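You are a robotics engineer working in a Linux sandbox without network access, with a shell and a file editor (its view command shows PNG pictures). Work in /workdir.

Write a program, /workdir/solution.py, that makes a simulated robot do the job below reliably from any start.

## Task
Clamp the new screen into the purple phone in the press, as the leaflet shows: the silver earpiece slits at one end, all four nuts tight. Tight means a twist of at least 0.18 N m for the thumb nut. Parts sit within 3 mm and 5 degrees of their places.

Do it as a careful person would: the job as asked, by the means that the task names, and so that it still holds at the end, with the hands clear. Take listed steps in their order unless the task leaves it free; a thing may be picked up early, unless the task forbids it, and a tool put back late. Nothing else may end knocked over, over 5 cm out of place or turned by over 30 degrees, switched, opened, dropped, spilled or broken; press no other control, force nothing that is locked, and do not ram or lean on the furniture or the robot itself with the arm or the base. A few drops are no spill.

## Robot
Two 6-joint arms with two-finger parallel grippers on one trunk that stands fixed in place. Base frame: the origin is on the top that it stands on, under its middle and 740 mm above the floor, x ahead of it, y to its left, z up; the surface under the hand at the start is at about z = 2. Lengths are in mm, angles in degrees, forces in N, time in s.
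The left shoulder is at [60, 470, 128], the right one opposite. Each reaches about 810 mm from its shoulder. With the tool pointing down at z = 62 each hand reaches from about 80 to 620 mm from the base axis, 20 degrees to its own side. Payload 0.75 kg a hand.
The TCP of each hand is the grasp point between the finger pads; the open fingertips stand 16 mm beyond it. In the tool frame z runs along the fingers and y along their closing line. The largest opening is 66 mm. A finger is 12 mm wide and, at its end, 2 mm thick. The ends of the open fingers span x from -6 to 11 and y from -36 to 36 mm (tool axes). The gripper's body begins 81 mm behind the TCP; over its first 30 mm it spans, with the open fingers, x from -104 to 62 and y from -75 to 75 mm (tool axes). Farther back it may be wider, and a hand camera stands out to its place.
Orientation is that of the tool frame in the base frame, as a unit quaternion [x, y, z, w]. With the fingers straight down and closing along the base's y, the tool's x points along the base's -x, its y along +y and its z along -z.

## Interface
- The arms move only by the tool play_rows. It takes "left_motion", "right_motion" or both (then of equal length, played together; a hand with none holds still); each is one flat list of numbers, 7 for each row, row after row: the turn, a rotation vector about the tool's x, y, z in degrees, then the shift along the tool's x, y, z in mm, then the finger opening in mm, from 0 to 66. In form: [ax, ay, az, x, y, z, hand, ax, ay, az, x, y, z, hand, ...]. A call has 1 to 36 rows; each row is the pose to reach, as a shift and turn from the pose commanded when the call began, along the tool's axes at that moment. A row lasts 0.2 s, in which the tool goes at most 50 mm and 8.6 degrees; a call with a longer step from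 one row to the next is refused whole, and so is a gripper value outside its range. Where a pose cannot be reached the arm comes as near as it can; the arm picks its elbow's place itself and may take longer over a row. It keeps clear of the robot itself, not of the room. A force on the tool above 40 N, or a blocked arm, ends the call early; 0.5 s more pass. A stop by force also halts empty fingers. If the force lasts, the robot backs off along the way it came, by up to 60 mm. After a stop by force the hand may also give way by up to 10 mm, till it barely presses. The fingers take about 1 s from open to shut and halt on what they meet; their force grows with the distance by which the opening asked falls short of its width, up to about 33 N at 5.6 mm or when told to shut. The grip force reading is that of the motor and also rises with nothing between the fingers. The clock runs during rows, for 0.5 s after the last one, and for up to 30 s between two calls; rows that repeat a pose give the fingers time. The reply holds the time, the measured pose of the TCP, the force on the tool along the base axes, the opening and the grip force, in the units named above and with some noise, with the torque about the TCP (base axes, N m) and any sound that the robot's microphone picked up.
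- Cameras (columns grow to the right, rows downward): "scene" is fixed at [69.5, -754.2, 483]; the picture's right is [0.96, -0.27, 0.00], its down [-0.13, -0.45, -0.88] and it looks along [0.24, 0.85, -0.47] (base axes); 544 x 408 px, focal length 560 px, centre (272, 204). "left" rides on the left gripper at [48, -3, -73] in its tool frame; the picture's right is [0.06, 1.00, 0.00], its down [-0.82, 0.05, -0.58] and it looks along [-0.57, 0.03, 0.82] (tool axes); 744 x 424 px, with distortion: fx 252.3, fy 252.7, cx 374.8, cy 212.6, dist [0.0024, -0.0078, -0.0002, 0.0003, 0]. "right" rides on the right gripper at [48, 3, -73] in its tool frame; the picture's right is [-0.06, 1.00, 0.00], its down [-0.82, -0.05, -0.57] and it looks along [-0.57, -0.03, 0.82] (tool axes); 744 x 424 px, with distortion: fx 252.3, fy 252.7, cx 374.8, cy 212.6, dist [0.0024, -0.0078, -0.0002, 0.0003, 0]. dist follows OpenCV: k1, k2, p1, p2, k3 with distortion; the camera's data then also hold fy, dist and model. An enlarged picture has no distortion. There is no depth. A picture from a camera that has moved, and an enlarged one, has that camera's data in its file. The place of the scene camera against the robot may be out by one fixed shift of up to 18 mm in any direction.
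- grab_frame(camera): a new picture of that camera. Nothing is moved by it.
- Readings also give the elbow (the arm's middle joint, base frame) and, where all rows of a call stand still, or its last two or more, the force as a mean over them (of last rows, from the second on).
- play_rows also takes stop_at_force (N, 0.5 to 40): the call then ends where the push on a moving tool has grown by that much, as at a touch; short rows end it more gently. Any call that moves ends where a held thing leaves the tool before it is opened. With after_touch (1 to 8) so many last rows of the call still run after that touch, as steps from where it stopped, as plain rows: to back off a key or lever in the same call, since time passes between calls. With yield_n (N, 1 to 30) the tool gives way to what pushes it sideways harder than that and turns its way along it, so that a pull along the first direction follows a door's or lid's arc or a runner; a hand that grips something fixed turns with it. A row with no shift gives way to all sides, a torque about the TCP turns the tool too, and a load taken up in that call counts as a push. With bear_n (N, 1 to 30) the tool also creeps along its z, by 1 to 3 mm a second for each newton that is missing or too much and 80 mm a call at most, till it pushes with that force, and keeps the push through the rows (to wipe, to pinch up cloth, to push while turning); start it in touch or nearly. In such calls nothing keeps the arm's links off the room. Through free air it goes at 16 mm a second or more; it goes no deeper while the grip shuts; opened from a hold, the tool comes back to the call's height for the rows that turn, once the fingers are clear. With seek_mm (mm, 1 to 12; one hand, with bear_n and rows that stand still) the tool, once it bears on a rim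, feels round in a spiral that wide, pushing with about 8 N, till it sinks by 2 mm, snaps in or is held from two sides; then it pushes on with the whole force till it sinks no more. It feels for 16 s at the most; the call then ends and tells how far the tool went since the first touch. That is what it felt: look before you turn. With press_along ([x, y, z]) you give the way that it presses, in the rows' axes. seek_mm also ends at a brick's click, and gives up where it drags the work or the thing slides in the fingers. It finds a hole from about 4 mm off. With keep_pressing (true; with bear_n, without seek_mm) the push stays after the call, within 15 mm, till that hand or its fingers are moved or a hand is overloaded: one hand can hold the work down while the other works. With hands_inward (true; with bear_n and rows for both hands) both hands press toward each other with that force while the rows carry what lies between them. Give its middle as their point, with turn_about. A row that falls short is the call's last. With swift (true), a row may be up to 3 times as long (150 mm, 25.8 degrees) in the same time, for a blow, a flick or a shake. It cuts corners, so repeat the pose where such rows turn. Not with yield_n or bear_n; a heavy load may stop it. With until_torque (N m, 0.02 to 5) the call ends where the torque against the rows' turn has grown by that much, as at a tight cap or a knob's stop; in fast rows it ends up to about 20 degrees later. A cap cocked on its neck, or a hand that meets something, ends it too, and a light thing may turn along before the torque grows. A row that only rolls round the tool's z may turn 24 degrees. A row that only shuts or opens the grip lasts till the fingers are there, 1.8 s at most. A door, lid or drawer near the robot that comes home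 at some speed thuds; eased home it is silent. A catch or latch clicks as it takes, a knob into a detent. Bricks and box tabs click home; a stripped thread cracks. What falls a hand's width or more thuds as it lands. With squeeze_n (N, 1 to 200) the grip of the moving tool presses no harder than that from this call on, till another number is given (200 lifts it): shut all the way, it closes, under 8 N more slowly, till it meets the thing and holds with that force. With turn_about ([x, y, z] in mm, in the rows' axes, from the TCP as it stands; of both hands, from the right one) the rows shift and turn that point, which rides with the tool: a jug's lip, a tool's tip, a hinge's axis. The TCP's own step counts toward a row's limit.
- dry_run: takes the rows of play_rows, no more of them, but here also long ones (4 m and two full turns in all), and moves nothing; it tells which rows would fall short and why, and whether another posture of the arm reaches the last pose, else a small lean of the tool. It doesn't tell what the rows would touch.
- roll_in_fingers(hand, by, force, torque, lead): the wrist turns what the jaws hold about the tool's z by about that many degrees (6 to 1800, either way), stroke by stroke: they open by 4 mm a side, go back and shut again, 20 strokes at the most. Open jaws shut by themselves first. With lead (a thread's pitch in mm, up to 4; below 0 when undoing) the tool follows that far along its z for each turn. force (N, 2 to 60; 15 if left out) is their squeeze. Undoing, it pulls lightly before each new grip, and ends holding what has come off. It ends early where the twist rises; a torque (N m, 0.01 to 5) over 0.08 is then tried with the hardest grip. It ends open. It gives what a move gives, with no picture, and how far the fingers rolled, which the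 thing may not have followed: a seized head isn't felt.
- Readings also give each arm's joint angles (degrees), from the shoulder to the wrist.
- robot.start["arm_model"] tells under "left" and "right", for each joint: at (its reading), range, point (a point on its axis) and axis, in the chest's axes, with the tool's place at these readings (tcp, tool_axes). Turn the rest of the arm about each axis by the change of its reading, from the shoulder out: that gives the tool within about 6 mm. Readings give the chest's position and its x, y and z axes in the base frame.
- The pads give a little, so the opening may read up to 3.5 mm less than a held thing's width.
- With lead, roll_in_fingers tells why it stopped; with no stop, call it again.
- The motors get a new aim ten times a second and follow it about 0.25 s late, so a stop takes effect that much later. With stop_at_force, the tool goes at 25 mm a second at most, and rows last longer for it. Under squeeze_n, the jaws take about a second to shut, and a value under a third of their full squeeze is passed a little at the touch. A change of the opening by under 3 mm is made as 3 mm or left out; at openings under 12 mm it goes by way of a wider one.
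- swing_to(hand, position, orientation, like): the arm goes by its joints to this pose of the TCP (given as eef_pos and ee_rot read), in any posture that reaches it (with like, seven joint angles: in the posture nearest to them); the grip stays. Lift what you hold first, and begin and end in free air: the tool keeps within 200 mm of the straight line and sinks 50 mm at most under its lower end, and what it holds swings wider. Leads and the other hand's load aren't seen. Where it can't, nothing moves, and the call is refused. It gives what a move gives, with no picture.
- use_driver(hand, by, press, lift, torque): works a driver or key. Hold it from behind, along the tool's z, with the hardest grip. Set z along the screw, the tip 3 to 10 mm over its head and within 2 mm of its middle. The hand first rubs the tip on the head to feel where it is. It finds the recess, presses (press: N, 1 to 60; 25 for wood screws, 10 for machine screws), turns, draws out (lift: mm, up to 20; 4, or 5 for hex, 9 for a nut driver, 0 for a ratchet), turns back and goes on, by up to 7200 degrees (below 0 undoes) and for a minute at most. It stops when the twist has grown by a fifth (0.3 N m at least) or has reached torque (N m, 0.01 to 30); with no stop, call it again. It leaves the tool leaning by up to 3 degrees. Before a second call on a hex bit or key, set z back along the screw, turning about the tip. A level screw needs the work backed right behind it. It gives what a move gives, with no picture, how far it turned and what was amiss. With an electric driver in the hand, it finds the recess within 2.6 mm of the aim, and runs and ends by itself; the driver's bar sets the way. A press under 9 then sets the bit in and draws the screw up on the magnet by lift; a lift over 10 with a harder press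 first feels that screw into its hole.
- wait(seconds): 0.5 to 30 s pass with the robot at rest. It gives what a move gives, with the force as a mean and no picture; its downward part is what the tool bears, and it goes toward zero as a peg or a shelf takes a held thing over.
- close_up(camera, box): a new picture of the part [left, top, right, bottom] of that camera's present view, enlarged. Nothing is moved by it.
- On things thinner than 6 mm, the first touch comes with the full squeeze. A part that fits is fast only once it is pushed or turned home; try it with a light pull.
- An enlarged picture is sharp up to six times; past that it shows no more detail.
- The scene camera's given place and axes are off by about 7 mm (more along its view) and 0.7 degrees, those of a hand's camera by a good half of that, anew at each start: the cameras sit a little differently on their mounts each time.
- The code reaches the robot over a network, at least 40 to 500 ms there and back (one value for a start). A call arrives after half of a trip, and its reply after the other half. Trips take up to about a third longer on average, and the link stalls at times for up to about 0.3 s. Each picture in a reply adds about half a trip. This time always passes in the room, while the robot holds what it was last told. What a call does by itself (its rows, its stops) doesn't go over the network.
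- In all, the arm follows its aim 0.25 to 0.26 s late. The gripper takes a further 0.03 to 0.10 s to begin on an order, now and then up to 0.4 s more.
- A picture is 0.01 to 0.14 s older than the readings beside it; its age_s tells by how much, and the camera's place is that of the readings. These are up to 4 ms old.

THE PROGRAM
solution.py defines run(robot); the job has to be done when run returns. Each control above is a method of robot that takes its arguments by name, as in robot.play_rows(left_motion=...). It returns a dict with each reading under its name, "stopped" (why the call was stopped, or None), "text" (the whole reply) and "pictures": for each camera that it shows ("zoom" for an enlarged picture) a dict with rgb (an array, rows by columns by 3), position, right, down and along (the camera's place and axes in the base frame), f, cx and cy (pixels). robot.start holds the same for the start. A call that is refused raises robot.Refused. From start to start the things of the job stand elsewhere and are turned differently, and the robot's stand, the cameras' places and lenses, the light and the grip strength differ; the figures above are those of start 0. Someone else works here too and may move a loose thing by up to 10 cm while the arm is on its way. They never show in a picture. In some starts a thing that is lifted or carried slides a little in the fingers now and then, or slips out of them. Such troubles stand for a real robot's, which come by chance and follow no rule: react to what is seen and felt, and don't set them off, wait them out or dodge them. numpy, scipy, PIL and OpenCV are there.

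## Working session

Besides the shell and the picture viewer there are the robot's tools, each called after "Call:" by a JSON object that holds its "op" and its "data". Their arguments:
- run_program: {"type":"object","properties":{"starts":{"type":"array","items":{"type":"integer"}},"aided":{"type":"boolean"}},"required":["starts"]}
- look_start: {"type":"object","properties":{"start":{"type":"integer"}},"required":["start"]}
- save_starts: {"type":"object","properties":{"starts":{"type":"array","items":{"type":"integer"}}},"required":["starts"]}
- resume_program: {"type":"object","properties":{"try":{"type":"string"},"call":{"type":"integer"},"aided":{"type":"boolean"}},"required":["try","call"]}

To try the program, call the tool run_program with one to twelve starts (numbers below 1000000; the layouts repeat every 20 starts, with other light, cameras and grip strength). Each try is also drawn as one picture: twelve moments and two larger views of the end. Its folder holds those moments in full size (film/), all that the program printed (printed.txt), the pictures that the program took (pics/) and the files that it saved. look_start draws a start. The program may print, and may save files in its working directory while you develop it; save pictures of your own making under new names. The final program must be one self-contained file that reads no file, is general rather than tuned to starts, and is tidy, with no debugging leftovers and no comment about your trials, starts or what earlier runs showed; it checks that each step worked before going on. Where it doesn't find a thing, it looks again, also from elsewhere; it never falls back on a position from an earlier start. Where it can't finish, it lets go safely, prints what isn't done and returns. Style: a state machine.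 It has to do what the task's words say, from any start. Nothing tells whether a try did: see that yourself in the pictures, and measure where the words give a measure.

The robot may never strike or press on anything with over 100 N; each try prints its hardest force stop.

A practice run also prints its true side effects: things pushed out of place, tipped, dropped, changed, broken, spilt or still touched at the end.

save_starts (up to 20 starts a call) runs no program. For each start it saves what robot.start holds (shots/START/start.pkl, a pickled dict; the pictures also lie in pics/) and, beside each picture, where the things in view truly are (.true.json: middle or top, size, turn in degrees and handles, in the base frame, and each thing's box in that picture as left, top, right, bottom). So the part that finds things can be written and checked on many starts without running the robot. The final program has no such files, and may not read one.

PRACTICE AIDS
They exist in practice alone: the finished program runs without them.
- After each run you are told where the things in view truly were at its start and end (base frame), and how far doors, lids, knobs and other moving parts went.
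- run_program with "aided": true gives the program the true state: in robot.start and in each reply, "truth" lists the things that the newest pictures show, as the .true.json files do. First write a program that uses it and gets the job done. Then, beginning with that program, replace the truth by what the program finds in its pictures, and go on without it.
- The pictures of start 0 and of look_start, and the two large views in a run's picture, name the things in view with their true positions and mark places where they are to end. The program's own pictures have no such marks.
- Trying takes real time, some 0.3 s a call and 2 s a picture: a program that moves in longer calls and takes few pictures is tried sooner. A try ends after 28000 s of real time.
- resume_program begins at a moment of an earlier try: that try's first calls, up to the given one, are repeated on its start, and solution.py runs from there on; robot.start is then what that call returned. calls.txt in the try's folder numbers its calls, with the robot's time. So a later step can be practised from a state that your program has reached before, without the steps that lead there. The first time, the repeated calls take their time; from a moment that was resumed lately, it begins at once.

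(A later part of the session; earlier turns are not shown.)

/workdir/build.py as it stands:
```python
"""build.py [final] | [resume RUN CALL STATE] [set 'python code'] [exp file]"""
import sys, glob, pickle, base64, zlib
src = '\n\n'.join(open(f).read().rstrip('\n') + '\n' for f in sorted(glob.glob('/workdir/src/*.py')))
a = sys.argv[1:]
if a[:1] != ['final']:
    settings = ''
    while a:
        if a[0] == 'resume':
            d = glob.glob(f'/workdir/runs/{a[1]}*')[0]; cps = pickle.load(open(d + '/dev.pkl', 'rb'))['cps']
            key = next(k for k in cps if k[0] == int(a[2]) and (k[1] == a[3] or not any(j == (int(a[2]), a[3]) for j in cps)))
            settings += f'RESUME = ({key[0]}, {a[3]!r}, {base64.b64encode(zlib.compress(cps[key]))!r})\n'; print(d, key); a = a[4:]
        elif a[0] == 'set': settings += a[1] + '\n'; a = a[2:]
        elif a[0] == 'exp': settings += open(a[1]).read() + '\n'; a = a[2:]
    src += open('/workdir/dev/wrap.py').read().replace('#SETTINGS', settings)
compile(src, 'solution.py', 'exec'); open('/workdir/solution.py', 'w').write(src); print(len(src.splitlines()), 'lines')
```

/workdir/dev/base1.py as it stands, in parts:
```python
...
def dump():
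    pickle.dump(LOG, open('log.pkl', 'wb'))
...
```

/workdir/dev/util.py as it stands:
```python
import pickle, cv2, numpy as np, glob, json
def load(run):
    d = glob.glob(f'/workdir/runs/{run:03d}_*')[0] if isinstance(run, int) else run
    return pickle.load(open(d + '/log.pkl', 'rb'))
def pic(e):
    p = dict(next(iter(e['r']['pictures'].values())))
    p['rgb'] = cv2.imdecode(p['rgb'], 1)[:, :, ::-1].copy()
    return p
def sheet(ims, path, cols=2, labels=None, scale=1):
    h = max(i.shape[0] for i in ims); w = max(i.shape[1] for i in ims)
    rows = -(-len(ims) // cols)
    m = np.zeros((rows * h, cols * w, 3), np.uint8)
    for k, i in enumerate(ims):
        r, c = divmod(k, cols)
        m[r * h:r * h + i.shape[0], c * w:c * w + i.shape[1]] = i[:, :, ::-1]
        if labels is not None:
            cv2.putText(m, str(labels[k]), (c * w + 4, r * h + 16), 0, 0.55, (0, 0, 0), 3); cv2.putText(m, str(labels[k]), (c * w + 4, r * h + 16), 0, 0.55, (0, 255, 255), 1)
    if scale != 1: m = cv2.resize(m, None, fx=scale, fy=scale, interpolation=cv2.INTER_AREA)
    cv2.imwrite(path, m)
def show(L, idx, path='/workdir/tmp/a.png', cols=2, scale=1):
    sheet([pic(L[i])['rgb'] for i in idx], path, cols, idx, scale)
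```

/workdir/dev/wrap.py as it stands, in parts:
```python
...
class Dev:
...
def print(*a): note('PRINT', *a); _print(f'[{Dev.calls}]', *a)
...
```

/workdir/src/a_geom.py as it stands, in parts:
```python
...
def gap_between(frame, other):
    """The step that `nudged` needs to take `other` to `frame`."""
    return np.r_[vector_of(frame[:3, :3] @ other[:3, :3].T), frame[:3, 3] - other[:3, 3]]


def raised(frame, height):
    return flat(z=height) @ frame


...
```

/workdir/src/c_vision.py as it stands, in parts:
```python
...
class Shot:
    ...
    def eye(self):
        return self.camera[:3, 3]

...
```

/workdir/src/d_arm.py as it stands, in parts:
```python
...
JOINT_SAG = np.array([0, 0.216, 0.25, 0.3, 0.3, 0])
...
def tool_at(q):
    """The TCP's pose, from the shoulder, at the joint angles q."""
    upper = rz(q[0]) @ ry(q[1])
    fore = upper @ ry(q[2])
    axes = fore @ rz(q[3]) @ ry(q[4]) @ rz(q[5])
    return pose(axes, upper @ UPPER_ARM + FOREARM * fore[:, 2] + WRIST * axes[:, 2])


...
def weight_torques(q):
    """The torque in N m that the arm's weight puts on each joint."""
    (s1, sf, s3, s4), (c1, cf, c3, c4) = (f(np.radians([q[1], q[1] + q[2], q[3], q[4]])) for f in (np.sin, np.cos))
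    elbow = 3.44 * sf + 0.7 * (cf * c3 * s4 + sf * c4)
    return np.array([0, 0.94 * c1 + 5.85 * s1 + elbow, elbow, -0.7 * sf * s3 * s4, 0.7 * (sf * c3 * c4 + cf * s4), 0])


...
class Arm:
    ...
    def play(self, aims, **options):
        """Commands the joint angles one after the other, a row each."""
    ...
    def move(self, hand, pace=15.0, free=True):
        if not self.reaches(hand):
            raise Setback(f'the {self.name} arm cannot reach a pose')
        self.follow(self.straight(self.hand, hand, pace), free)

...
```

View /workdir/start0/pics/000_scene.png

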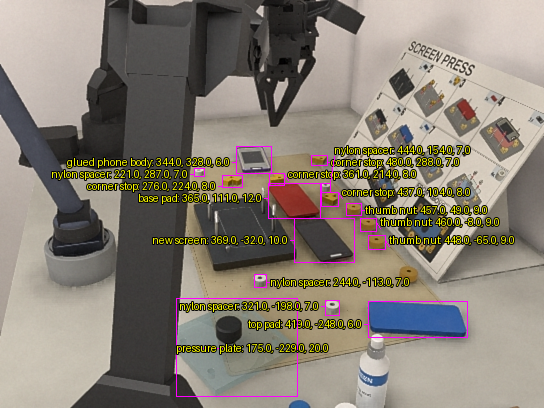

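```bash
cd /workdir/dev && cat > t_servo2.py <<'EOF'
from lib import *
D=pickle.load(open(sys.argv[1]+'/dev.pkl','rb')); rec=pickle.load(open(sys.argv[1]+'/rec.pkl','rb'))
byt={r['t']:r for c,n,k,r in D['log']}
def qj(r,h='left'):
    s=-1 if h=='left' else 1
    return np.array(r[h+'_joint angles'])[[0,1,3,4,5,6]]*[s,1,1,s,1,s]
for a,b in zip(rec,rec[1:]):
    qa,qb=qj(byt[a['t']]),qj(byt[b['t']])
    print(str(b['tag']).ljust(14),'q',np.round(qb,1),'dq',np.round((qb-qa)*100).astype(int),'aim-q',np.round((b['aim']-qb+JOINT_SAG*weight_torques(qb))*100).astype(int), round(b['t']-a['t'],1))
print(weight_torques(qb))
print(D['log'][-1][3]['text'])
EOF
python3 t_servo2.py ../runs/009_start0
```

```text
still          q [-58.8  15.8  94.3  -3.3  66.7  31. ] dq [  0   0 -10   0   0   0] aim-q [  0  26  21  -2 -32  -5] 1.2
still          q [-58.8  15.8  94.3  -3.3  66.7  31. ] dq [0 0 0 0 0 0] aim-q [  0  26  21  -2 -32  -5] 1.2
still          q [-58.8  15.8  94.3  -3.3  66.7  31. ] dq [0 0 0 0 0 0] aim-q [  0  26  21  -2 -32  -5] 1.2
still          q [-58.8  15.8  94.2  -3.3  66.7  31. ] dq [  0   0 -10   0   0   0] aim-q [  0  26  31  -2 -32  -5] 1.2
tiny           q [-58.8  15.8  94.2  -3.3  66.7  31. ] dq [0 0 0 0 0 0] aim-q [  0  26  31  -2 -32  -5] 1.2
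tiny           q [-58.8  15.8  94.2  -3.3  66.7  31. ] dq [0 0 0 0 0 0] aim-q [  0  26  31  -2 -32  -5] 1.2
tiny           q [-58.8  15.8  94.2  -3.3  66.7  31. ] dq [0 0 0 0 0 0] aim-q [  0  26  31  -2 -32  -5] 1.2
tiny           q [-58.8  15.8  94.2  -3.3  66.7  31. ] dq [0 0 0 0 0 0] aim-q [  0  26  31  -2 -32  -5] 1.2
tiny           q [-58.8  15.8  94.1  -3.3  66.7  31. ] dq [  0   0 -10   0   0   0] aim-q [  0  26  41  -2 -32  -5] 1.2
tiny           q [-58.8  15.8  94.1  -3.3  66.7  31. ] dq [0 0 0 0 0 0] aim-q [  0  26  41  -2 -32  -5] 1.2
small          q [-58.8  15.8  94.1  -3.3  66.7  31. ] dq [0 0 0 0 0 0] aim-q [  2  28  43   0 -30  -3] 1.2
small          q [-58.8  15.8  94.1  -3.3  66.7  31. ] dq [0 0 0 0 0 0] aim-q [  0  26  41  -2 -32  -5] 1.2
small          q [-58.7  15.8  94.1  -3.3  66.7  31. ] dq [10  0  0  0  0  0] aim-q [ -8  28  43   0 -30  -3] 1.2
small          q [-58.7  15.8  94.1  -3.3  66.7  31. ] dq [0 0 0 0 0 0] aim-q [-10  26  41  -2 -32  -5] 1.2
small          q [-58.7  15.8  94.1  -3.3  66.7  31. ] dq [0 0 0 0 0 0] aim-q [ -8  28  43   0 -30  -3] 1.2
small          q [-58.7  15.8  94.1  -3.3  66.7  31. ] dq [0 0 0 0 0 0] aim-q [-10  26  41  -2 -32  -5] 1.2
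outback        q [-58.7  15.8  94.1  -3.3  66.5  31. ] dq [  0   0   0   0 -20   0] aim-q [-10  26  41  -2 -12  -5] 1.2
outback        q [-58.7  15.8  94.1  -3.3  66.5  31. ] dq [0 0 0 0 0 0] aim-q [-10  26  41  -2 -12  -5] 1.2
outback        q [-58.7  15.8  94.1  -3.3  66.5  31. ] dq [0 0 0 0 0 0] aim-q [-10  26  41  -2 -12  -5] 1.2
outback        q [-58.7  15.8  94.1  -3.3  66.6  31. ] dq [ 0  0  0  0 10  0] aim-q [-10  26  41  -2 -22  -5] 1.2
outback        q [-58.7  15.8  94.1  -3.3  66.6  31. ] dq [0 0 0 0 0 0] aim-q [-10  26  41  -2 -22  -5] 1.2
outback        q [-58.7  15.8  94.1  -3.3  66.6  31. ] dq [0 0 0 0 0 0] aim-q [-10  26  41  -2 -22  -5] 1.2
(0.4, 1, 1)    q [-58.7  15.7  94.1  -3.2  66.9  31. ] dq [  0 -10   0  10  30   0] aim-q [ -7   6   3  -7 -26 -10] 1.0
(0.4, 1, -1)   q [-58.7  15.7  94.1  -3.2  66.7  31. ] dq [  0   0   0   0 -20   0] aim-q [  1   1   9 -10   4  -1] 1.0
(0.4, 1, 1)    q [-58.7  15.7  94.1  -3.   66.7  31. ] dq [ 0  0  0 20  0  0] aim-q [ -5   5  -1 -14   1 -14] 1.0
(0.4, 1, -1)   q [-58.7  15.7  94.1  -3.   66.7  31. ] dq [0 0 0 0 0 0] aim-q [ -7   1  -5   4 -11 -22] 1.0
(0.4, 4, 1)    q [-58.7  15.7  94.   -3.   66.8  31. ] dq [  0   0 -10   0  10   0] aim-q [ -8  -2   8   4 -20 -23] 1.6
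(0.4, 4, -1)   q [-58.7  15.7  93.9  -3.   66.9  31. ] dq [  0   0 -10   0  10   0] aim-q [ -1   1   6 -11 -12 -11] 1.6
(0.4, 4, 1)    q [-58.7  15.7  93.7  -2.8  67.3  31. ] dq [  0   0 -20  20  40   0] aim-q [ -3  -2  20 -22 -29 -17] 1.6
(0.4, 4, -1)   q [-58.7  15.6  93.7  -2.8  67.3  31. ] dq [  0 -10   0   0   0   0] aim-q [  3   3   5 -10  -7   0] 1.6
(0.4, 12, 1)   q [-58.7  15.6  93.7  -2.8  67.1  31. ] dq [  0   0   0   0 -20   0] aim-q [  2   1   4 -10  18  -2] 3.2
(0.4, 12, -1)  q [-58.7  15.5  93.6  -2.8  67.   31. ] dq [  0 -10 -10   0 -10   0] aim-q [ 0  2 21 -1 -5 -6] 3.2
(0.4, 12, 1)   q [-58.7  15.5  93.5  -2.8  67.2  31. ] dq [  0   0 -10   0  20   0] aim-q [ -3   8   9  -1  -8 -10] 3.2
(0.4, 12, -1)  q [-58.7  15.5  93.5  -2.8  67.4  31. ] dq [ 0  0  0  0 20  0] aim-q [ -3   8  -7   0 -14 -10] 3.2
(0.7, 1, 1)    q [-58.7  15.5  93.3  -2.8  67.4  31. ] dq [  0   0 -20   0   0   0] aim-q [ -2  -1  15   0  -6 -10] 1.0
(0.7, 1, -1)   q [-58.7  15.5  93.3  -2.8  67.4  31. ] dq [0 0 0 0 0 0] aim-q [ 0 -5  8  3 -6 -9] 1.0
(0.7, 1, 1)    q [-58.7  15.4  93.3  -2.8  67.3  31. ] dq [  0 -10   0   0 -10   0] aim-q [ 3 -1 14 -7 -9 -3] 1.0
(0.7, 1, -1)   q [-58.7  15.4  93.3  -2.8  67.3  31. ] dq [0 0 0 0 0 0] aim-q [ 0  1  7 -6 -4 -7] 1.0
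(0.7, 4, 1)    q [-58.7  15.4  93.3  -2.6  67.4  31. ] dq [ 0  0  0 20 10  0] aim-q [ -1  -4  12 -24 -26  -8] 1.6
(0.7, 4, -1)   q [-58.7  15.4  93.2  -2.6  67.5  31. ] dq [  0   0 -10   0  10   0] aim-q [ -3  -6  19   0 -26 -11] 1.6
(0.7, 4, 1)    q [-58.7  15.4  92.8  -2.4  67.9  31. ] dq [  0   0 -40  20  40   0] aim-q [  2   2  36 -25 -28 -14] 1.6
(0.7, 4, -1)   q [-58.7  15.4  92.8  -2.4  68.   31. ] dq [ 0  0  0  0 10  0] aim-q [  3  -7   6  -7 -18  -4] 1.6
(0.7, 12, 1)   q [-58.7  15.4  92.5  -2.2  68.1  31. ] dq [  0   0 -30  20  10   0] aim-q [  0  -6  27 -18  -7 -10] 3.2
(0.7, 12, -1)  q [-58.7  15.3  92.5  -2.2  68.2  31. ] dq [  0 -10   0   0  10   0] aim-q [  7   1  -1 -13  -8  11] 3.3
(0.7, 12, 1)   q [-58.6  15.3  92.1  -2.1  68.2  31. ] dq [ 10   0 -40  10   0   0] aim-q [ -4  -6  41 -22  -2   9] 3.2
(0.7, 12, -1)  q [-58.7  15.2  92.1  -2.1  68.2  31. ] dq [-10 -10   0   0   0   0] aim-q [ 6  7  1  2 -8 -8] 3.2
(1.0, 1, 1)    q [-58.7  15.2  92.   -2.   68.2  31. ] dq [  0   0 -10  10   0   0] aim-q [ 5  6  3 -8  1 -9] 1.0
(1.0, 1, -1)   q [-58.6  15.2  92.   -2.   68.4  31. ] dq [10  0  0  0 20  0] aim-q [ -5   4  -2  -5 -23 -10] 1.0
(1.0, 1, 1)    q [-58.6  15.2  91.8  -2.   68.4  31. ] dq [  0   0 -20   0   0   0] aim-q [-4  1 18 -8 -9 -9] 1.0
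(1.0, 1, -1)   q [-58.6  15.2  91.8  -2.   68.6  31. ] dq [ 0  0  0  0 20  0] aim-q [  0   1  -4  -5 -18   2] 1.0
(1.0, 4, 1)    q [-58.6  15.2  91.4  -2.1  68.8  31.1] dq [  0   0 -40 -10  20  10] aim-q [  1   0  33   2 -23  -6] 1.6
(1.0, 4, -1)   q [-58.6  15.   91.4  -2.4  68.9  31.1] dq [  0 -20   0 -30  10   0] aim-q [ -6  24 -11  24  -6 -11] 1.6
(1.0, 4, 1)    q [-58.6  15.   91.1  -2.2  68.6  31.1] dq [  0   0 -30  20 -30   0] aim-q [ -5   5  25 -17  20 -12] 1.6
(1.0, 4, -1)   q [-58.6  14.8  91.1  -2.4  68.5  31.1] dq [  0 -20   0 -20 -10   0] aim-q [-1 22 -1 17  3 -5] 1.6
(1.0, 12, 1)   q [-58.6  14.8  91.   -2.4  68.7  31.1] dq [  0   0 -10   0  20   0] aim-q [ -2   0  19  -1 -32   9] 3.2
(1.0, 12, -1)  q [-58.6  14.6  91.   -2.4  68.6  31.1] dq [  0 -20   0   0 -10   0] aim-q [  0  27  -1   9   4 -10] 3.2
(1.0, 12, 1)   q [-58.6  14.6  90.9  -2.3  68.4  31.1] dq [  0   0 -10  10 -20   0] aim-q [  5  -5  24 -17   4   8] 3.2
(1.0, 12, -1)  q [-58.6  14.2  91.   -2.5  68.3  31.1] dq [  0 -40  10 -20 -10   0] aim-q [  7  39 -10  21  13  -3] 3.2
(1.3, 1, 1)    q [-58.5  14.2  90.9  -2.5  68.4  31.2] dq [ 10   0 -10   0  10  10] aim-q [ -3  -5  12  -3 -17  -6] 1.0
(1.3, 1, -1)   q [-58.5  14.   90.9  -2.7  68.4  31.2] dq [  0 -20   0 -20   0   0] aim-q [ 2 17 -7 17  0 -1] 1.0
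(1.3, 1, 1)    q [-58.5  14.   90.9  -2.7  68.5  31.2] dq [ 0  0  0  0 10  0] aim-q [  1  -4  -4 -15 -12  -9] 1.0
(1.3, 1, -1)   q [-58.5  13.7  90.9  -2.9  68.3  31.2] dq [  0 -30   0 -20 -20   0] aim-q [ -7  27 -10  29  18 -18] 1.0
(1.3, 4, 1)    q [-58.5  13.7  90.4  -2.7  68.6  31.3] dq [  0   0 -50  20  30  10] aim-q [ -2  -6  47 -18 -27 -22] 1.6
(1.3, 4, -1)   q [-58.5  13.3  90.4  -2.8  68.4  31.3] dq [  0 -40   0 -10 -20   0] aim-q [ 0 34  0 12 10 -4] 1.6
(1.3, 4, 1)    q [-58.3  13.3  90.1  -2.8  68.6  31.4] dq [ 20   0 -30   0  20  10] aim-q [-13   4  29 -16 -20  -7] 1.6
(1.3, 4, -1)   q [-58.4  13.   90.1  -2.9  68.4  31.4] dq [-10 -30   0 -10 -20   0] aim-q [ 9 31 -1 -2 11  3] 1.6
(1.3, 12, 1)   q [-58.2  13.   90.   -2.7  68.3  31.5] dq [ 20   0 -10  20 -10  10] aim-q [-15   1  11 -21   1 -11] 3.2
(1.3, 12, -1)  q [-58.2  12.5  90.1  -2.9  68.1  31.5] dq [  0 -50  10 -20 -20   0] aim-q [ 3 45 -4 11 24  3] 3.3
(1.3, 12, 1)   q [-58.   12.5  89.8  -2.7  68.   31.8] dq [ 20   0 -30  20 -10  30] aim-q [-22  -1  35 -15  -1 -39] 3.2
(1.3, 12, -1)  q [-58.   12.   90.1  -2.8  67.7  31.8] dq [  0 -50  30 -10 -30   0] aim-q [  4  50 -30  10  32  -2] 3.2
load           q [-58.   12.   90.1  -2.7  67.7  31.8] dq [ 0  0  0 10  0  0] aim-q [ 17  39 -36  13  12   7] 0.8
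creep          q [-58.   12.   90.   -2.7  67.7  31.8] dq [  0   0 -10   0   0   0] aim-q [ 17  39 -26  13  12   7] 1.6
creep          q [-57.9  11.9  90.   -2.7  67.7  31.8] dq [ 10 -10   0   0   0   0] aim-q [  7  49 -26  13  12   7] 1.6
creep          q [-57.9  11.9  90.   -2.7  67.7  31.8] dq [0 0 0 0 0 0] aim-q [  7  49 -26  13  12   7] 1.6
creep          q [-57.9  11.9  89.9  -2.7  67.7  31.8] dq [  0   0 -10   0   0   0] aim-q [  7  49 -16  13  13   7] 1.6
creep          q [-57.9  11.9  89.9  -2.7  67.7  31.8] dq [0 0 0 0 0 0] aim-q [  7  49 -16  13  13   7] 1.6
load           q [-57.9  11.7  90.1  -3.   67.3  31.8] dq [  0 -20  20 -30 -40   0] aim-q [-18 -18  10   4  23 -23] 0.8
creep          q [-57.9  11.7  90.1  -3.   67.2  31.8] dq [  0   0   0   0 -10   0] aim-q [-18 -18  10   4  33 -23] 1.6
creep          q [-57.9  11.6  90.1  -3.   67.2  31.8] dq [  0 -10   0   0   0   0] aim-q [-18  -8  10   4  33 -23] 1.6
creep          q [-57.9  11.6  90.2  -3.   67.2  31.8] dq [ 0  0 10  0  0  0] aim-q [-18  -8   0   4  33 -23] 1.6
creep          q [-57.9  11.6  90.2  -3.   67.2  31.8] dq [0 0 0 0 0 0] aim-q [-18  -8   0   4  33 -23] 1.6
creep          q [-57.9  11.6  90.2  -3.   67.2  31.8] dq [0 0 0 0 0 0] aim-q [-18  -8   0   4  33 -23] 1.6
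[0.   5.6  3.5  0.03 0.13 0.  ]
t: 302.2
left_eef_pos: [290.8, 83.0, 153.3]
left_ee_rot: [0.696, 0.711, -0.047, 0.088]
left_force: [1.9, -4.3, -1.0]
left_mean force: [2.68, -4.53, -0.29]
left_wrist_torque: [0.05, -0.04, 0.03]
left_grip_width: 26.4
left_grasp_force: 18.8
left_joint angles: [57.9, 11.6, 0.0, 90.2, 3.0, 67.2, -31.8]
left_elbow: [123.2, 370.0, 409.9]
right_eef_pos: [352.2, -477.3, 251.7]
right_ee_rot: [-0.04, 0.999, -0.009, -0.015]
right_force: [-0.7, 0.0, 0.1]
right_mean force: [-0.04, 0.14, 0.05]
right_wrist_torque: [-0.02, 0.02, 0.0]
right_grip_width: 13.8
right_grasp_force: 0.0
right_joint angles: [-0.6, -11.4, 0.0, 98.1, -1.2, 95.1, -5.4]
right_elbow: [59.0, -470.0, 434.0]
left joints allow a turn about the tool's z of: [140.0, -200.0]
chest position: [-0.0, -0.1, 128.0]
chest axes: [[1.0, 0.0, 0.0], [0.0, 1.0, 0.0], [0.0, 0.0, 1.0]]
```

```bash
cd /workdir/dev && cat > t_servo3.py <<'EOF'
from lib import *
D=pickle.load(open(sys.argv[1]+'/dev.pkl','rb')); rec=pickle.load(open(sys.argv[1]+'/rec.pkl','rb'))
byt={r['t']:r for c,n,k,r in D['log']}
def qj(r,h='left'):
    s=-1 if h=='left' else 1
    return np.array(r[h+'_joint angles'])[[0,1,3,4,5,6]]*[s,1,1,s,1,s]
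def tau(r,q):
    T=tool_at(q); J=np.array([gap_between(tool_at(q+d),T) for d in np.eye(6)*1e-3])/1e-3
    return J[:,:3]@r['T']+J[:,3:]@r['F']/1000*57.3
X=[];Y=[]
for i,b in enumerate(rec):
    r=byt[b['t']]; qb=qj(r); e=b['aim']-qb+JOINT_SAG*weight_torques(qb); t=tau(b,qb); X.append(e);Y.append(t)
    if i<36: print(str(b['tag']).ljust(14),'F',np.array(b['F']),'T',b['T'],'aim-q',np.round(e*100).astype(int),'tau',np.round(t*100).astype(int), 'left_mean force' in r)
X=np.array(X);Y=np.array(Y)
for j in range(6):
    p=np.polyfit(X[:,j],Y[:,j],1); print(j,p,np.std(Y[:,j]-np.polyval(p,X[:,j])),np.corrcoef(X[:,j],Y[:,j])[0,1])
EOF
python3 t_servo3.py ../runs/009_start0
```

```text
start          F [-2.2  2.3 -1.4] T [-0.05, -0.03, 0.03] aim-q [  0  25  11  -2 -32  -5] tau [-30  64 129 -11  58  -3] False
still          F [-1.77  2.4  -1.59] T [-0.05, 0.0, 0.03] aim-q [  0  26  21  -2 -32  -5] tau [-12  73 132  -6  57  -3] True
still          F [-1.6   2.62 -1.62] T [-0.04, -0.04, -0.03] aim-q [  0  26  21  -2 -32  -5] tau [ -7  74 135   5  58   3] True
still          F [-1.69  2.27 -1.15] T [-0.02, -0.04, 0.02] aim-q [  0  26  21  -2 -32  -5] tau [-13  54 115  -1  54  -2] True
still          F [-1.43  2.09 -1.34] T [-0.01, -0.03, -0.03] aim-q [  0  26  31  -2 -32  -5] tau [-12  63 113   3  50   3] True
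tiny           F [-0.99  2.1  -1.05] T [-0.05, 0.06, 0.0] aim-q [  0  26  31  -2 -32  -5] tau [ 8 51 99 -1 46  0] True
tiny           F [-0.93  1.84 -1.3 ] T [0.01, -0.02, 0.0] aim-q [  0  26  31  -2 -32  -5] tau [  5  62 100   7  42   0] True
tiny           F [-1.11  1.64 -1.07] T [-0.02, 0.0, 0.01] aim-q [  0  26  31  -2 -32  -5] tau [-5 50 89 -1 39 -1] True
tiny           F [-0.91  1.64 -0.86] T [-0.02, -0.01, 0.03] aim-q [  0  26  31  -2 -32  -5] tau [ 4 40 80  2 36 -3] True
tiny           F [-1.02  1.55 -1.  ] T [-0.02, -0.01, 0.0] aim-q [  0  26  41  -2 -32  -5] tau [-5 46 83  0 36  0] True
tiny           F [-0.9   1.1  -0.85] T [-0.02, -0.01, -0.01] aim-q [  0  26  41  -2 -32  -5] tau [-11  39  65  -2  27   1] True
small          F [-0.58  1.04 -0.61] T [-0.03, -0.05, -0.01] aim-q [  2  28  43   0 -30  -3] tau [ 0 25 49  5 19  1] True
small          F [-0.57  1.17 -0.41] T [-0.01, -0.03, 0.0] aim-q [  0  26  41  -2 -32  -5] tau [ 4 19 49  5 24  0] True
small          F [-0.79  1.05 -0.73] T [-0.06, -0.01, 0.0] aim-q [ -8  28  43   0 -30  -3] tau [-7 30 55 -3 21  0] True
small          F [-0.43  0.89 -0.55] T [-0.02, -0.02, 0.01] aim-q [-10  26  41  -2 -32  -5] tau [ 4 24 43  3 17 -1] True
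small          F [-0.54  1.01 -0.53] T [-0.03, -0.03, 0.0] aim-q [ -8  28  43   0 -30  -3] tau [ 2 22 46  3 19  0] True
small          F [-0.29  0.78 -0.63] T [-0.04, 0.0, 0.0] aim-q [-10  26  41  -2 -32  -5] tau [ 6 26 40  2 14  0] True
outback        F [ 0.7 -1.  -0.6] T [-0.07, -0.04, 0.02] aim-q [-10  26  41  -2 -12  -5] tau [  7  14 -27   1 -32  -2] False
outback        F [ 0.5 -0.9 -0.2] T [-0.02, -0.06, 0.02] aim-q [-10  26  41  -2 -12  -5] tau [  1   1 -30   2 -25  -1] False
outback        F [-0.3 -0.8  0.2] T [-0.09, -0.04, -0.03] aim-q [-10  26  41  -2 -12  -5] tau [-32 -20 -32 -13 -20   3] False
outback        F [ 0.2  0.8 -0.6] T [-0.03, -0.04, 0.0] aim-q [-10  26  41  -2 -22  -5] tau [25 23 30 13  7  0] False
outback        F [-0.8  0.7 -0.4] T [0.08, 0.04, 0.05] aim-q [-10  26  41  -2 -22  -5] tau [-10  29  51  -6  29  -5] False
outback        F [ 0.6 -2.  -0.2] T [-0.05, -0.05, -0.03] aim-q [-10  26  41  -2 -22  -5] tau [-24  -4 -62  -8 -47   3] False
(0.4, 1, 1)    F [-0.5  1.8 -2.1] T [0.07, -0.01, 0.01] aim-q [ -7   6   3  -7 -26 -10] tau [ 21 101 121  16  43  -1] False
(0.4, 1, -1)   F [ 1.2 -2.3 -1. ] T [0.12, -0.01, 0.05] aim-q [  1   1   9 -10   4  -1] tau [  0  46 -39   2 -41  -5] False
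(0.4, 1, 1)    F [ 1.6 -2.2 -0.9] T [0.09, 0.0, -0.05] aim-q [ -5   5  -1 -14   1 -14] tau [  7  39 -47  10 -45   5] False
(0.4, 1, -1)   F [-1.2  0.7 -2.2] T [-0.07, -0.12, -0.02] aim-q [ -7   1  -5   4 -11 -22] tau [-32  86  89  -3  15   3] False
(0.4, 4, 1)    F [-2.1  3.4 -3.2] T [-0.06, -0.07, 0.02] aim-q [ -8  -2   8   4 -20 -23] tau [ -3 141 206   6  75  -1] False
(0.4, 4, -1)   F [-1.1  1.4 -2.2] T [0.04, 0.0, -0.04] aim-q [ -1   1   6 -11 -12 -11] tau [-15 104 121   2  42   4] False
(0.4, 4, 1)    F [ 1.6 -0.6 -1.9] T [0.1, -0.01, 0.0] aim-q [ -3  -2  20 -22 -29 -17] tau [ 47  87  24  26 -17   0] False
(0.4, 4, -1)   F [-0.3  0.3 -2.3] T [0.07, 0.04, 0.0] aim-q [  3   3   5 -10  -7   0] tau [ -5 109  88   0  19   0] False
(0.4, 12, 1)   F [ 1.9 -1.2 -1.7] T [0.08, -0.05, -0.01] aim-q [  2   1   4 -10  18  -2] tau [ 44  73  -6  28 -34   1] False
(0.4, 12, -1)  F [ 1.8 -2.  -1.7] T [0.06, 0.02, 0.0] aim-q [ 0  2 21 -1 -5 -6] tau [ 24  74 -22  11 -44   0] False
(0.4, 12, 1)   F [-0.4 -1.  -2.7] T [-0.04, -0.07, 0.01] aim-q [ -3   8   9  -1  -8 -10] tau [-36 109  54 -10 -16   0] False
(0.4, 12, -1)  F [-1.6  2.3 -2.8] T [-0.06, -0.06, 0.01] aim-q [ -3   8  -7   0 -14 -10] tau [ -9 120 158   2  51   0] False
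(0.7, 1, 1)    F [ 0.3 -1.7 -1.5] T [0.14, 0.01, 0.01] aim-q [ -2  -1  15   0  -6 -10] tau [-25  74  10  -5 -18  -1] False
0 [-0.22 -0.04] 0.19620061434474337 -0.08279409851887316
1 [-0.26  0.59] 0.3698079627439891 -0.12341896741425376
2 [-0.88  0.38] 0.9408945325365049 -0.18664683492269193
3 [-0.5  -0.01] 0.08386940978818488 -0.5401337557309674
4 [-1.52 -0.19] 0.4651655344534437 -0.5424741950802828
5 [-0.13 -0.02] 0.03323418817286704 -0.31855811084606156
```

```bash
cd /workdir && cat > exp/noise.py <<'EOF'
def EXPERIMENT(job):
    arm = job.arms[0]; rec = []; R = Dev.robot
    def rows(tag, shifts, still=3, **k):
        shifts = [np.array(s, float) for s in shifts]; shifts += shifts[-1:] * still
        r = R.play_rows(left_motion=np.concatenate([np.r_[s, arm.opening] for s in shifts]).tolist(), **k); rec.append((tag, r.get('left_mean force', r['left_force']), r['left_wrist_torque'], r['left_eef_pos'], r['left_joint angles'], r['t']))
    arm.move(raised(arm.hand, 30)); R.wait(seconds=15)
    Z = np.zeros(6); X = np.eye(6)
    for k in range(5): rows('still', [Z])
    for amp in (0.1, 0.2, 0.3, 0.45, 0.6, 1.0):
        for k in range(4): rows(f'outback {amp}', [amp * X[4], Z])
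    for k in range(5): rows('ramp 1.0 by 0.1', [s * X[4] for s in np.r_[np.arange(1, 11), np.arange(9, -1, -1)] * 0.1])
    for amp in (0.1, 0.2, 0.3, 0.45, 0.6, 1.0):
        for k in range(4): rows(f'step {amp * (-1) ** k}', [amp * (-1) ** k * X[4]])
    for amp in (0.05, 0.2, 0.5):
        for k in range(4): rows(f'roll {amp * (-1) ** k}', [amp * (-1) ** k * X[2]])
    pickle.dump(rec, open('rec.pkl', 'wb'))
EOF
python3 build.py resume 008_start0 89 align exp exp/noise.py
```

```text
/workdir/runs/008_start0 (89, 'align')
1371 lines
```

Call:
{"op": "resume_program", "data": {"try": "008_start0", "call": 89}}

```text
start 0: the program ran to its end; ended at 303 s after 72 calls; force stops 0; side effects: sp stop3 is still touched; picture: runs/010_start0/film.png
truly, at the start (base frame, mm): corner stop middle [361.0, 214.0, 8.0], turned -88.0 degrees; corner stop middle [437.0, 104.0, 8.0], turned 122.0 degrees; corner stop middle [480.0, 288.0, 7.0], turned -128.0 degrees; corner stop middle [276.0, 224.0, 8.0], turned 40.0 degrees; base pad middle [365.0, 111.0, 12.0], turned -88.0 degrees; glued phone body middle [344.0, 328.0, 6.0], turned -96.0 degrees; new screen middle [369.0, -32.0, 10.0], turned -88.0 degrees; top pad middle [419.0, -248.0, 6.0], turned 160.0 degrees; pressure plate middle [175.0, -229.0, 20.0], turned -68.0 degrees; nylon spacer middle [444.0, 154.0, 7.0], turned 106.0 degrees; nylon spacer middle [221.0, 287.0, 7.0], turned -163.0 degrees; nylon spacer middle [244.0, -113.0, 7.0], turned -107.0 degrees; nylon spacer middle [321.0, -198.0, 7.0], turned -167.0 degrees; thumb nut middle [457.0, 49.0, 9.0], turned -97.0 degrees; thumb nut middle [460.0, -8.0, 9.0], turned -85.0 degrees; thumb nut middle [448.0, -65.0, 9.0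], turned -121.0 degrees
truly, at the end (base frame, mm): corner stop middle [361.0, 214.0, 8.0], turned -88.0 degrees; corner stop middle [437.0, 104.0, 8.0], turned 122.0 degrees; corner stop middle [480.0, 288.0, 7.0], turned -128.0 degrees; corner stop middle [281.0, 95.0, 91.0], turned -1.0 degrees; base pad middle [365.0, 111.0, 12.0], turned -88.0 degrees; glued phone body middle [344.0, 328.0, 6.0], turned -96.0 degrees; new screen middle [369.0, -32.0, 10.0], turned -88.0 degrees; top pad middle [419.0, -248.0, 6.0], turned 160.0 degrees; pressure plate middle [175.0, -229.0, 20.0], turned -68.0 degrees; nylon spacer middle [444.0, 154.0, 7.0], turned 106.0 degrees; nylon spacer middle [221.0, 287.0, 7.0], turned -163.0 degrees; nylon spacer middle [244.0, -113.0, 7.0], turned -107.0 degrees; nylon spacer middle [321.0, -198.0, 7.0], turned -167.0 degrees; thumb nut middle [457.0, 49.0, 9.0], turned -97.0 degrees; thumb nut middle [460.0, -8.0, 9.0], turned -85.0 degrees; thumb nut middle [448.0, -65.0, 9.0], turned -121.0 degrees
calls 161 sim 303 real 285 cpu 1
```

```bash
cd /workdir && python3 -c "
import pickle
for r in pickle.load(open('runs/010_start0/rec.pkl','rb')): print(r[0].ljust(16),*[str(x).ljust(22) for x in r[1:4]], [r[4][i] for i in (0,1,3,4,5,6)], r[5])
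"
```

```text
still            [-0.38, 0.32, -0.26]   [0.04, 0.03, 0.0]      [275.8, 94.0, 109.3]   [58.7, 15.2, 93.0, 3.3, 68.4, -30.9] 182.4
still            [-0.24, 0.34, -0.25]   [0.03, 0.0, 0.02]      [275.8, 93.9, 109.3]   [58.7, 15.2, 93.0, 3.3, 68.4, -30.9] 183.8
still            [-0.48, 0.35, -0.32]   [0.0, 0.02, 0.01]      [275.9, 93.9, 109.4]   [58.7, 15.2, 93.0, 3.3, 68.4, -30.9] 185.2
still            [-0.15, 0.46, -0.22]   [-0.01, 0.03, -0.01]   [275.9, 93.9, 109.4]   [58.7, 15.2, 93.0, 3.3, 68.4, -30.9] 186.6
still            [-0.19, 0.12, -0.35]   [0.0, 0.0, 0.01]       [275.9, 93.9, 109.4]   [58.7, 15.2, 92.9, 3.3, 68.4, -30.9] 188.0
outback 0.1      [0.02, 0.39, -0.16]    [-0.04, -0.01, -0.02]  [275.9, 93.8, 109.5]   [58.7, 15.2, 92.9, 3.3, 68.4, -30.9] 189.6
outback 0.1      [-0.17, 0.37, -0.16]   [0.03, 0.01, 0.01]     [275.9, 93.8, 109.5]   [58.7, 15.2, 92.9, 3.3, 68.4, -30.9] 191.2
outback 0.1      [-0.3, 0.41, -0.29]    [0.02, 0.01, 0.0]      [276.0, 93.8, 109.5]   [58.7, 15.2, 92.9, 3.3, 68.4, -30.9] 192.8
outback 0.1      [-0.24, 0.03, -0.2]    [0.01, 0.01, -0.01]    [276.0, 93.8, 109.5]   [58.7, 15.2, 92.9, 3.3, 68.4, -30.9] 194.4
outback 0.2      [0.98, -1.86, 0.52]    [0.09, 0.04, 0.02]     [276.0, 93.8, 109.5]   [58.7, 15.2, 92.9, 3.3, 68.4, -30.9] 196.0
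outback 0.2      [1.12, -1.66, 0.8]     [0.08, 0.02, 0.0]      [275.9, 93.8, 109.4]   [58.7, 15.2, 93.0, 3.3, 68.4, -30.9] 197.6
outback 0.2      [0.76, -1.5, 0.4]      [0.02, 0.04, 0.0]      [275.9, 93.9, 109.4]   [58.7, 15.2, 93.0, 3.3, 68.4, -30.9] 199.2
outback 0.2      [0.16, 0.27, 0.18]     [0.07, 0.04, -0.02]    [275.9, 94.0, 109.4]   [58.7, 15.2, 93.0, 3.3, 68.4, -30.9] 200.8
outback 0.3      [0.16, 0.23, 0.27]     [0.06, 0.03, -0.02]    [275.8, 93.9, 109.4]   [58.7, 15.2, 93.0, 3.3, 68.4, -30.9] 202.4
outback 0.3      [0.03, 0.6, -0.8]      [-0.08, -0.02, -0.02]  [275.9, 93.9, 109.4]   [58.7, 15.2, 93.0, 3.3, 68.4, -30.9] 204.0
outback 0.3      [0.71, -2.13, 0.44]    [0.07, 0.05, -0.01]    [275.9, 93.8, 109.4]   [58.7, 15.2, 93.0, 3.3, 68.3, -30.9] 205.6
outback 0.3      [1.51, -2.06, 0.61]    [0.09, 0.03, 0.01]     [275.9, 93.9, 109.3]   [58.7, 15.2, 93.0, 3.3, 68.3, -30.9] 207.2
outback 0.45     [0.48, -1.0, -0.28]    [-0.02, -0.03, 0.03]   [275.8, 94.0, 109.4]   [58.7, 15.2, 93.0, 3.3, 68.3, -30.9] 208.8
outback 0.45     [-0.19, 0.34, -0.2]    [0.07, 0.01, 0.06]     [275.9, 94.0, 109.4]   [58.7, 15.2, 93.0, 3.3, 68.3, -30.9] 210.4
outback 0.45     [0.34, -1.4, -0.1]     [-0.05, -0.01, 0.01]   [275.9, 94.1, 109.4]   [58.7, 15.2, 93.0, 3.3, 68.4, -30.9] 212.0
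outback 0.45     [0.55, -0.77, -0.13]   [-0.03, -0.02, 0.04]   [275.8, 94.1, 109.4]   [58.7, 15.2, 93.0, 3.3, 68.4, -30.9] 213.6
outback 0.6      [0.74, -1.35, -0.29]   [-0.02, -0.04, -0.03]  [275.8, 94.1, 109.4]   [58.7, 15.2, 93.0, 3.3, 68.4, -30.9] 215.2
outback 0.6      [-1.01, 1.61, -0.95]   [-0.06, -0.05, -0.02]  [275.8, 94.3, 109.5]   [58.7, 15.2, 93.0, 3.3, 68.4, -30.9] 216.8
outback 0.6      [-0.36, 0.33, -0.68]   [-0.07, -0.03, 0.01]   [275.8, 94.2, 109.6]   [58.7, 15.2, 93.0, 3.3, 68.4, -30.9] 218.4
outback 0.6      [0.72, -0.36, 0.44]    [0.08, 0.06, 0.0]      [275.8, 94.0, 109.6]   [58.7, 15.2, 93.0, 3.3, 68.4, -30.9] 220.0
outback 1.0      [0.39, 0.04, 0.25]     [0.06, 0.06, -0.05]    [275.8, 94.0, 109.6]   [58.7, 15.2, 93.0, 3.3, 68.4, -30.9] 221.6
outback 1.0      [-0.26, 0.17, 0.27]    [0.05, 0.05, 0.04]     [275.9, 94.1, 109.6]   [58.7, 15.2, 93.0, 3.3, 68.4, -30.9] 223.2
outback 1.0      [-0.01, 0.17, 0.04]    [0.05, 0.04, -0.07]    [275.9, 94.0, 109.6]   [58.7, 15.2, 93.0, 3.3, 68.4, -30.9] 224.8
outback 1.0      [-0.32, 0.64, -0.68]   [-0.05, -0.01, -0.03]  [275.9, 94.0, 109.6]   [58.7, 15.2, 93.0, 3.3, 68.4, -30.9] 226.4
ramp 1.0 by 0.1  [-0.23, 0.19, 0.17]    [0.03, 0.0, -0.04]     [275.9, 93.9, 109.7]   [58.7, 15.2, 93.0, 3.3, 68.4, -30.9] 231.6
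ramp 1.0 by 0.1  [0.28, 0.52, -0.23]    [0.02, 0.03, -0.03]    [276.0, 93.9, 109.7]   [58.7, 15.2, 93.0, 3.3, 68.4, -30.9] 236.8
ramp 1.0 by 0.1  [0.45, 0.02, 0.51]     [0.06, 0.02, -0.05]    [275.9, 94.0, 109.8]   [58.7, 15.2, 92.9, 3.3, 68.4, -30.9] 242.0
ramp 1.0 by 0.1  [0.51, -1.41, 0.34]    [0.06, 0.06, 0.01]     [276.0, 94.0, 109.7]   [58.7, 15.2, 93.0, 3.3, 68.4, -31.0] 247.2
ramp 1.0 by 0.1  [-0.3, 0.32, 0.18]     [0.03, 0.02, -0.04]    [276.1, 93.9, 109.7]   [58.7, 15.2, 92.9, 3.3, 68.4, -31.0] 252.4
step 0.1         [0.38, -0.66, -0.55]   [-0.08, -0.03, 0.03]   [276.1, 93.9, 109.8]   [58.7, 15.2, 92.9, 3.3, 68.4, -31.0] 253.8
step -0.1        [0.91, -1.85, 0.29]    [0.06, 0.04, 0.02]     [276.1, 94.0, 109.7]   [58.7, 15.2, 93.0, 3.3, 68.4, -31.0] 255.2
step 0.1         [0.86, -1.6, 0.74]     [0.07, 0.05, 0.0]      [276.0, 94.0, 109.7]   [58.7, 15.2, 93.0, 3.3, 68.4, -31.0] 256.6
step -0.1        [0.9, -1.36, 0.44]     [0.04, 0.02, 0.01]     [276.0, 94.1, 109.6]   [58.7, 15.2, 93.0, 3.3, 68.4, -31.0] 258.0
step 0.2         [-0.5, 1.22, -0.55]    [-0.06, -0.02, -0.06]  [276.0, 94.1, 109.7]   [58.7, 15.2, 93.0, 3.3, 68.4, -31.0] 259.4
step -0.2        [-0.41, 0.98, -0.84]   [-0.05, -0.04, -0.01]  [276.0, 94.1, 109.8]   [58.7, 15.2, 93.0, 3.3, 68.4, -30.9] 260.8
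step 0.2         [-0.44, 0.86, -0.94]   [-0.07, -0.03, -0.03]  [276.0, 94.0, 109.8]   [58.7, 15.2, 93.0, 3.3, 68.4, -30.9] 262.2
step -0.2        [-0.35, 0.81, -0.6]    [-0.08, -0.03, -0.03]  [275.8, 94.0, 109.8]   [58.7, 15.2, 92.9, 3.3, 68.4, -30.9] 263.6
step 0.3         [-0.55, 0.89, -0.73]   [-0.04, 0.02, -0.01]   [275.8, 94.0, 109.8]   [58.7, 15.2, 92.9, 3.3, 68.4, -30.9] 265.0
step -0.3        [-0.37, 0.66, -0.71]   [-0.05, -0.04, 0.03]   [275.8, 93.9, 109.9]   [58.7, 15.2, 92.9, 3.3, 68.4, -30.9] 266.4
step 0.3         [-1.49, 2.17, -0.47]   [0.01, 0.04, -0.03]    [275.8, 93.9, 109.9]   [58.7, 15.2, 92.9, 3.3, 68.4, -30.9] 267.8
step -0.3        [-0.08, 0.49, -0.04]   [-0.01, 0.05, -0.02]   [275.8, 93.8, 110.0]   [58.7, 15.2, 92.9, 3.3, 68.4, -30.9] 269.2
step 0.45        [-0.99, 0.52, -0.11]   [0.02, -0.01, 0.02]    [275.8, 93.8, 110.0]   [58.7, 15.2, 92.9, 3.3, 68.4, -30.9] 270.6
step -0.45       [-0.72, 0.5, 0.11]     [-0.02, 0.02, 0.06]    [275.9, 93.8, 110.0]   [58.7, 15.2, 92.9, 3.3, 68.4, -30.9] 272.0
step 0.45        [-0.58, 0.48, -0.09]   [-0.02, 0.0, 0.05]     [275.9, 93.8, 110.0]   [58.7, 15.2, 92.9, 3.3, 68.4, -31.0] 273.4
step -0.45       [-0.69, 0.95, -0.09]   [0.0, -0.01, 0.04]     [276.0, 93.8, 110.0]   [58.7, 15.2, 92.9, 3.3, 68.4, -31.0] 274.8
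step 0.6         [-0.66, 0.61, -0.15]   [0.04, 0.0, 0.03]      [276.0, 93.8, 110.0]   [58.7, 15.2, 92.9, 3.3, 68.4, -31.0] 276.2
step -0.6        [-0.52, 0.76, -0.03]   [-0.02, -0.01, 0.01]   [276.1, 93.8, 110.0]   [58.7, 15.2, 92.9, 3.3, 68.4, -31.0] 277.6
step 0.6         [-0.29, 0.26, 0.08]    [0.0, 0.04, -0.01]     [276.1, 93.8, 110.0]   [58.7, 15.2, 92.9, 3.3, 68.4, -31.0] 279.0
step -0.6        [-0.36, 0.08, -0.35]   [0.02, -0.01, -0.01]   [276.1, 93.8, 110.0]   [58.7, 15.2, 92.9, 3.3, 68.4, -31.0] 280.4
step 1.0         [-0.53, 0.34, -0.03]   [-0.02, -0.02, 0.01]   [276.2, 93.8, 110.0]   [58.7, 15.2, 92.9, 3.3, 68.4, -31.0] 281.8
step -1.0        [0.65, -1.4, 0.58]     [0.03, 0.02, 0.0]      [276.1, 93.8, 110.0]   [58.7, 15.2, 92.9, 3.3, 68.4, -31.0] 283.2
step 1.0         [-0.64, 0.75, -0.26]   [-0.03, 0.0, 0.04]     [276.2, 93.8, 110.0]   [58.7, 15.2, 92.9, 3.3, 68.4, -31.0] 284.6
step -1.0        [0.71, -1.28, 0.43]    [0.04, 0.0, 0.0]       [276.2, 93.8, 110.0]   [58.7, 15.2, 92.9, 3.3, 68.4, -31.0] 286.0
roll 0.05        [0.33, -1.16, 0.3]     [0.01, -0.03, 0.04]    [276.2, 93.9, 109.9]   [58.7, 15.2, 92.9, 3.3, 68.4, -31.0] 287.4
roll -0.05       [0.68, -1.08, 0.43]    [0.03, -0.03, -0.03]   [276.1, 93.9, 109.9]   [58.7, 15.2, 92.9, 3.3, 68.4, -31.0] 288.8
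roll 0.05        [1.17, -1.34, 0.61]    [0.08, 0.06, 0.01]     [276.1, 93.9, 109.9]   [58.7, 15.2, 92.9, 3.3, 68.4, -31.0] 290.2
roll -0.05       [1.17, -1.47, 0.71]    [0.04, -0.01, -0.03]   [276.0, 93.9, 109.8]   [58.7, 15.2, 92.9, 3.3, 68.4, -31.0] 291.6
roll 0.2         [1.04, -1.03, 0.38]    [0.05, 0.04, -0.04]    [275.9, 94.0, 109.8]   [58.7, 15.2, 92.9, 3.3, 68.4, -31.0] 293.1
roll -0.2        [1.35, -1.39, 0.05]    [0.01, 0.02, -0.02]    [275.9, 94.0, 109.7]   [58.7, 15.2, 92.9, 3.3, 68.4, -31.0] 294.4
roll 0.2         [-0.36, 0.52, -0.33]   [0.03, 0.02, -0.02]    [275.9, 94.0, 109.7]   [58.7, 15.2, 92.9, 3.3, 68.4, -31.0] 295.9
roll -0.2        [-0.03, 0.41, -0.02]   [0.03, -0.01, -0.03]   [275.9, 93.9, 109.7]   [58.7, 15.2, 92.9, 3.3, 68.4, -31.0] 297.2
roll 0.5         [0.44, -1.67, 0.64]    [0.06, 0.01, 0.08]     [275.8, 94.0, 109.7]   [58.7, 15.2, 92.9, 3.3, 68.4, -31.2] 298.6
roll -0.5        [0.94, -1.6, 0.26]     [0.06, 0.04, 0.0]      [275.8, 94.0, 109.7]   [58.7, 15.2, 93.0, 3.3, 68.4, -31.2] 300.1
roll 0.5         [0.91, -1.41, 0.46]    [0.09, 0.03, -0.04]    [275.8, 94.1, 109.6]   [58.7, 15.2, 93.0, 3.3, 68.4, -31.2] 301.4
roll -0.5        [0.74, -1.32, 0.33]    [0.08, 0.05, -0.01]    [275.8, 94.1, 109.6]   [58.7, 15.2, 93.0, 3.3, 68.4, -31.2] 302.9
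```

```bash
cd /workdir && cat > exp/noise.py <<'EOF'
def EXPERIMENT(job):
    arm = job.arms[0]; rec = []; R = Dev.robot
    def log(tag):
        r = Dev.log[-1][3]; rec.append((tag, r.get('left_mean force', r['left_force']), r['left_wrist_torque'], r['left_eef_pos'], r['left_joint angles'], r['t']))
    arm.move(raised(arm.hand, 30)); R.wait(seconds=25); log('wait'); a = arm.aim.copy(); X = np.eye(6)
    for j, step in ((0, 0.04), (2, 0.05), (4, 0.03), (1, 0.06)):
        for k in [1, 2, 3, 4, 5, 6, 5, 4, 3, 2, 1, 0, -1, -2, -3, -4, -5, -6, -5, -4, -3, -2, -1, 0]:
            arm.play([a + k * step * X[j]] * 4); log(f'q{j} {k * step:+.2f}')
    pickle.dump(rec, open('rec.pkl', 'wb'))
EOF
python3 build.py resume 008_start0 89 align exp exp/noise.py
```

```text
/workdir/runs/008_start0 (89, 'align')
1364 lines
```

Call:
{"op": "resume_program", "data": {"try": "008_start0", "call": 89}}

```text
start 0: the program ran to its end; ended at 326 s after 98 calls; force stops 0; side effects: sp stop3 is still touched; picture: runs/011_start0/film.png
truly, at the start (base frame, mm): corner stop middle [361.0, 214.0, 8.0], turned -88.0 degrees; corner stop middle [437.0, 104.0, 8.0], turned 122.0 degrees; corner stop middle [480.0, 288.0, 7.0], turned -128.0 degrees; corner stop middle [276.0, 224.0, 8.0], turned 40.0 degrees; base pad middle [365.0, 111.0, 12.0], turned -88.0 degrees; glued phone body middle [344.0, 328.0, 6.0], turned -96.0 degrees; new screen middle [369.0, -32.0, 10.0], turned -88.0 degrees; top pad middle [419.0, -248.0, 6.0], turned 160.0 degrees; pressure plate middle [175.0, -229.0, 20.0], turned -68.0 degrees; nylon spacer middle [444.0, 154.0, 7.0], turned 106.0 degrees; nylon spacer middle [221.0, 287.0, 7.0], turned -163.0 degrees; nylon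 spacer middle [244.0, -113.0, 7.0], turned -107.0 degrees; nylon spacer middle [321.0, -198.0, 7.0], turned -167.0 degrees; thumb nut middle [457.0, 49.0, 9.0], turned -97.0 degrees; thumb nut middle [460.0, -8.0, 9.0], turned -85.0 degrees; thumb nut middle [448.0, -65.0, 9.0], turned -121.0 degrees
truly, at the end (base frame, mm): corner stop middle [361.0, 214.0, 8.0], turned -88.0 degrees; corner stop middle [437.0, 104.0, 8.0], turned 122.0 degrees; corner stop middle [480.0, 288.0, 7.0], turned -128.0 degrees; corner stop middle [281.0, 95.0, 91.0], turned 0.0 degrees; base pad middle [365.0, 111.0, 12.0], turned -88.0 degrees; glued phone body middle [344.0, 328.0, 6.0], turned -96.0 degrees; new screen middle [369.0, -32.0, 10.0], turned -88.0 degrees; top pad middle [419.0, -248.0, 6.0], turned 160.0 degrees; pressure plate middle [175.0, -229.0, 20.0], turned -68.0 degrees; nylon spacer middle [444.0, 154.0, 7.0], turned 106.0 degrees; nylon spacer middle [221.0, 287.0, 7.0], turned -163.0 degrees; nylon spacer middle [244.0, -113.0, 7.0], turned -107.0 degrees; nylon spacer middle [321.0, -198.0, 7.0], turned -167.0 degrees; thumb nut middle [457.0, 49.0, 9.0], turned -97.0 degrees; thumb nut middle [460.0, -8.0, 9.0], turned -85.0 degrees; thumb nut middle [448.0, -65.0, 9.0], turned -121.0 degrees
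calls 187 sim 326 real 230 cpu 1
```

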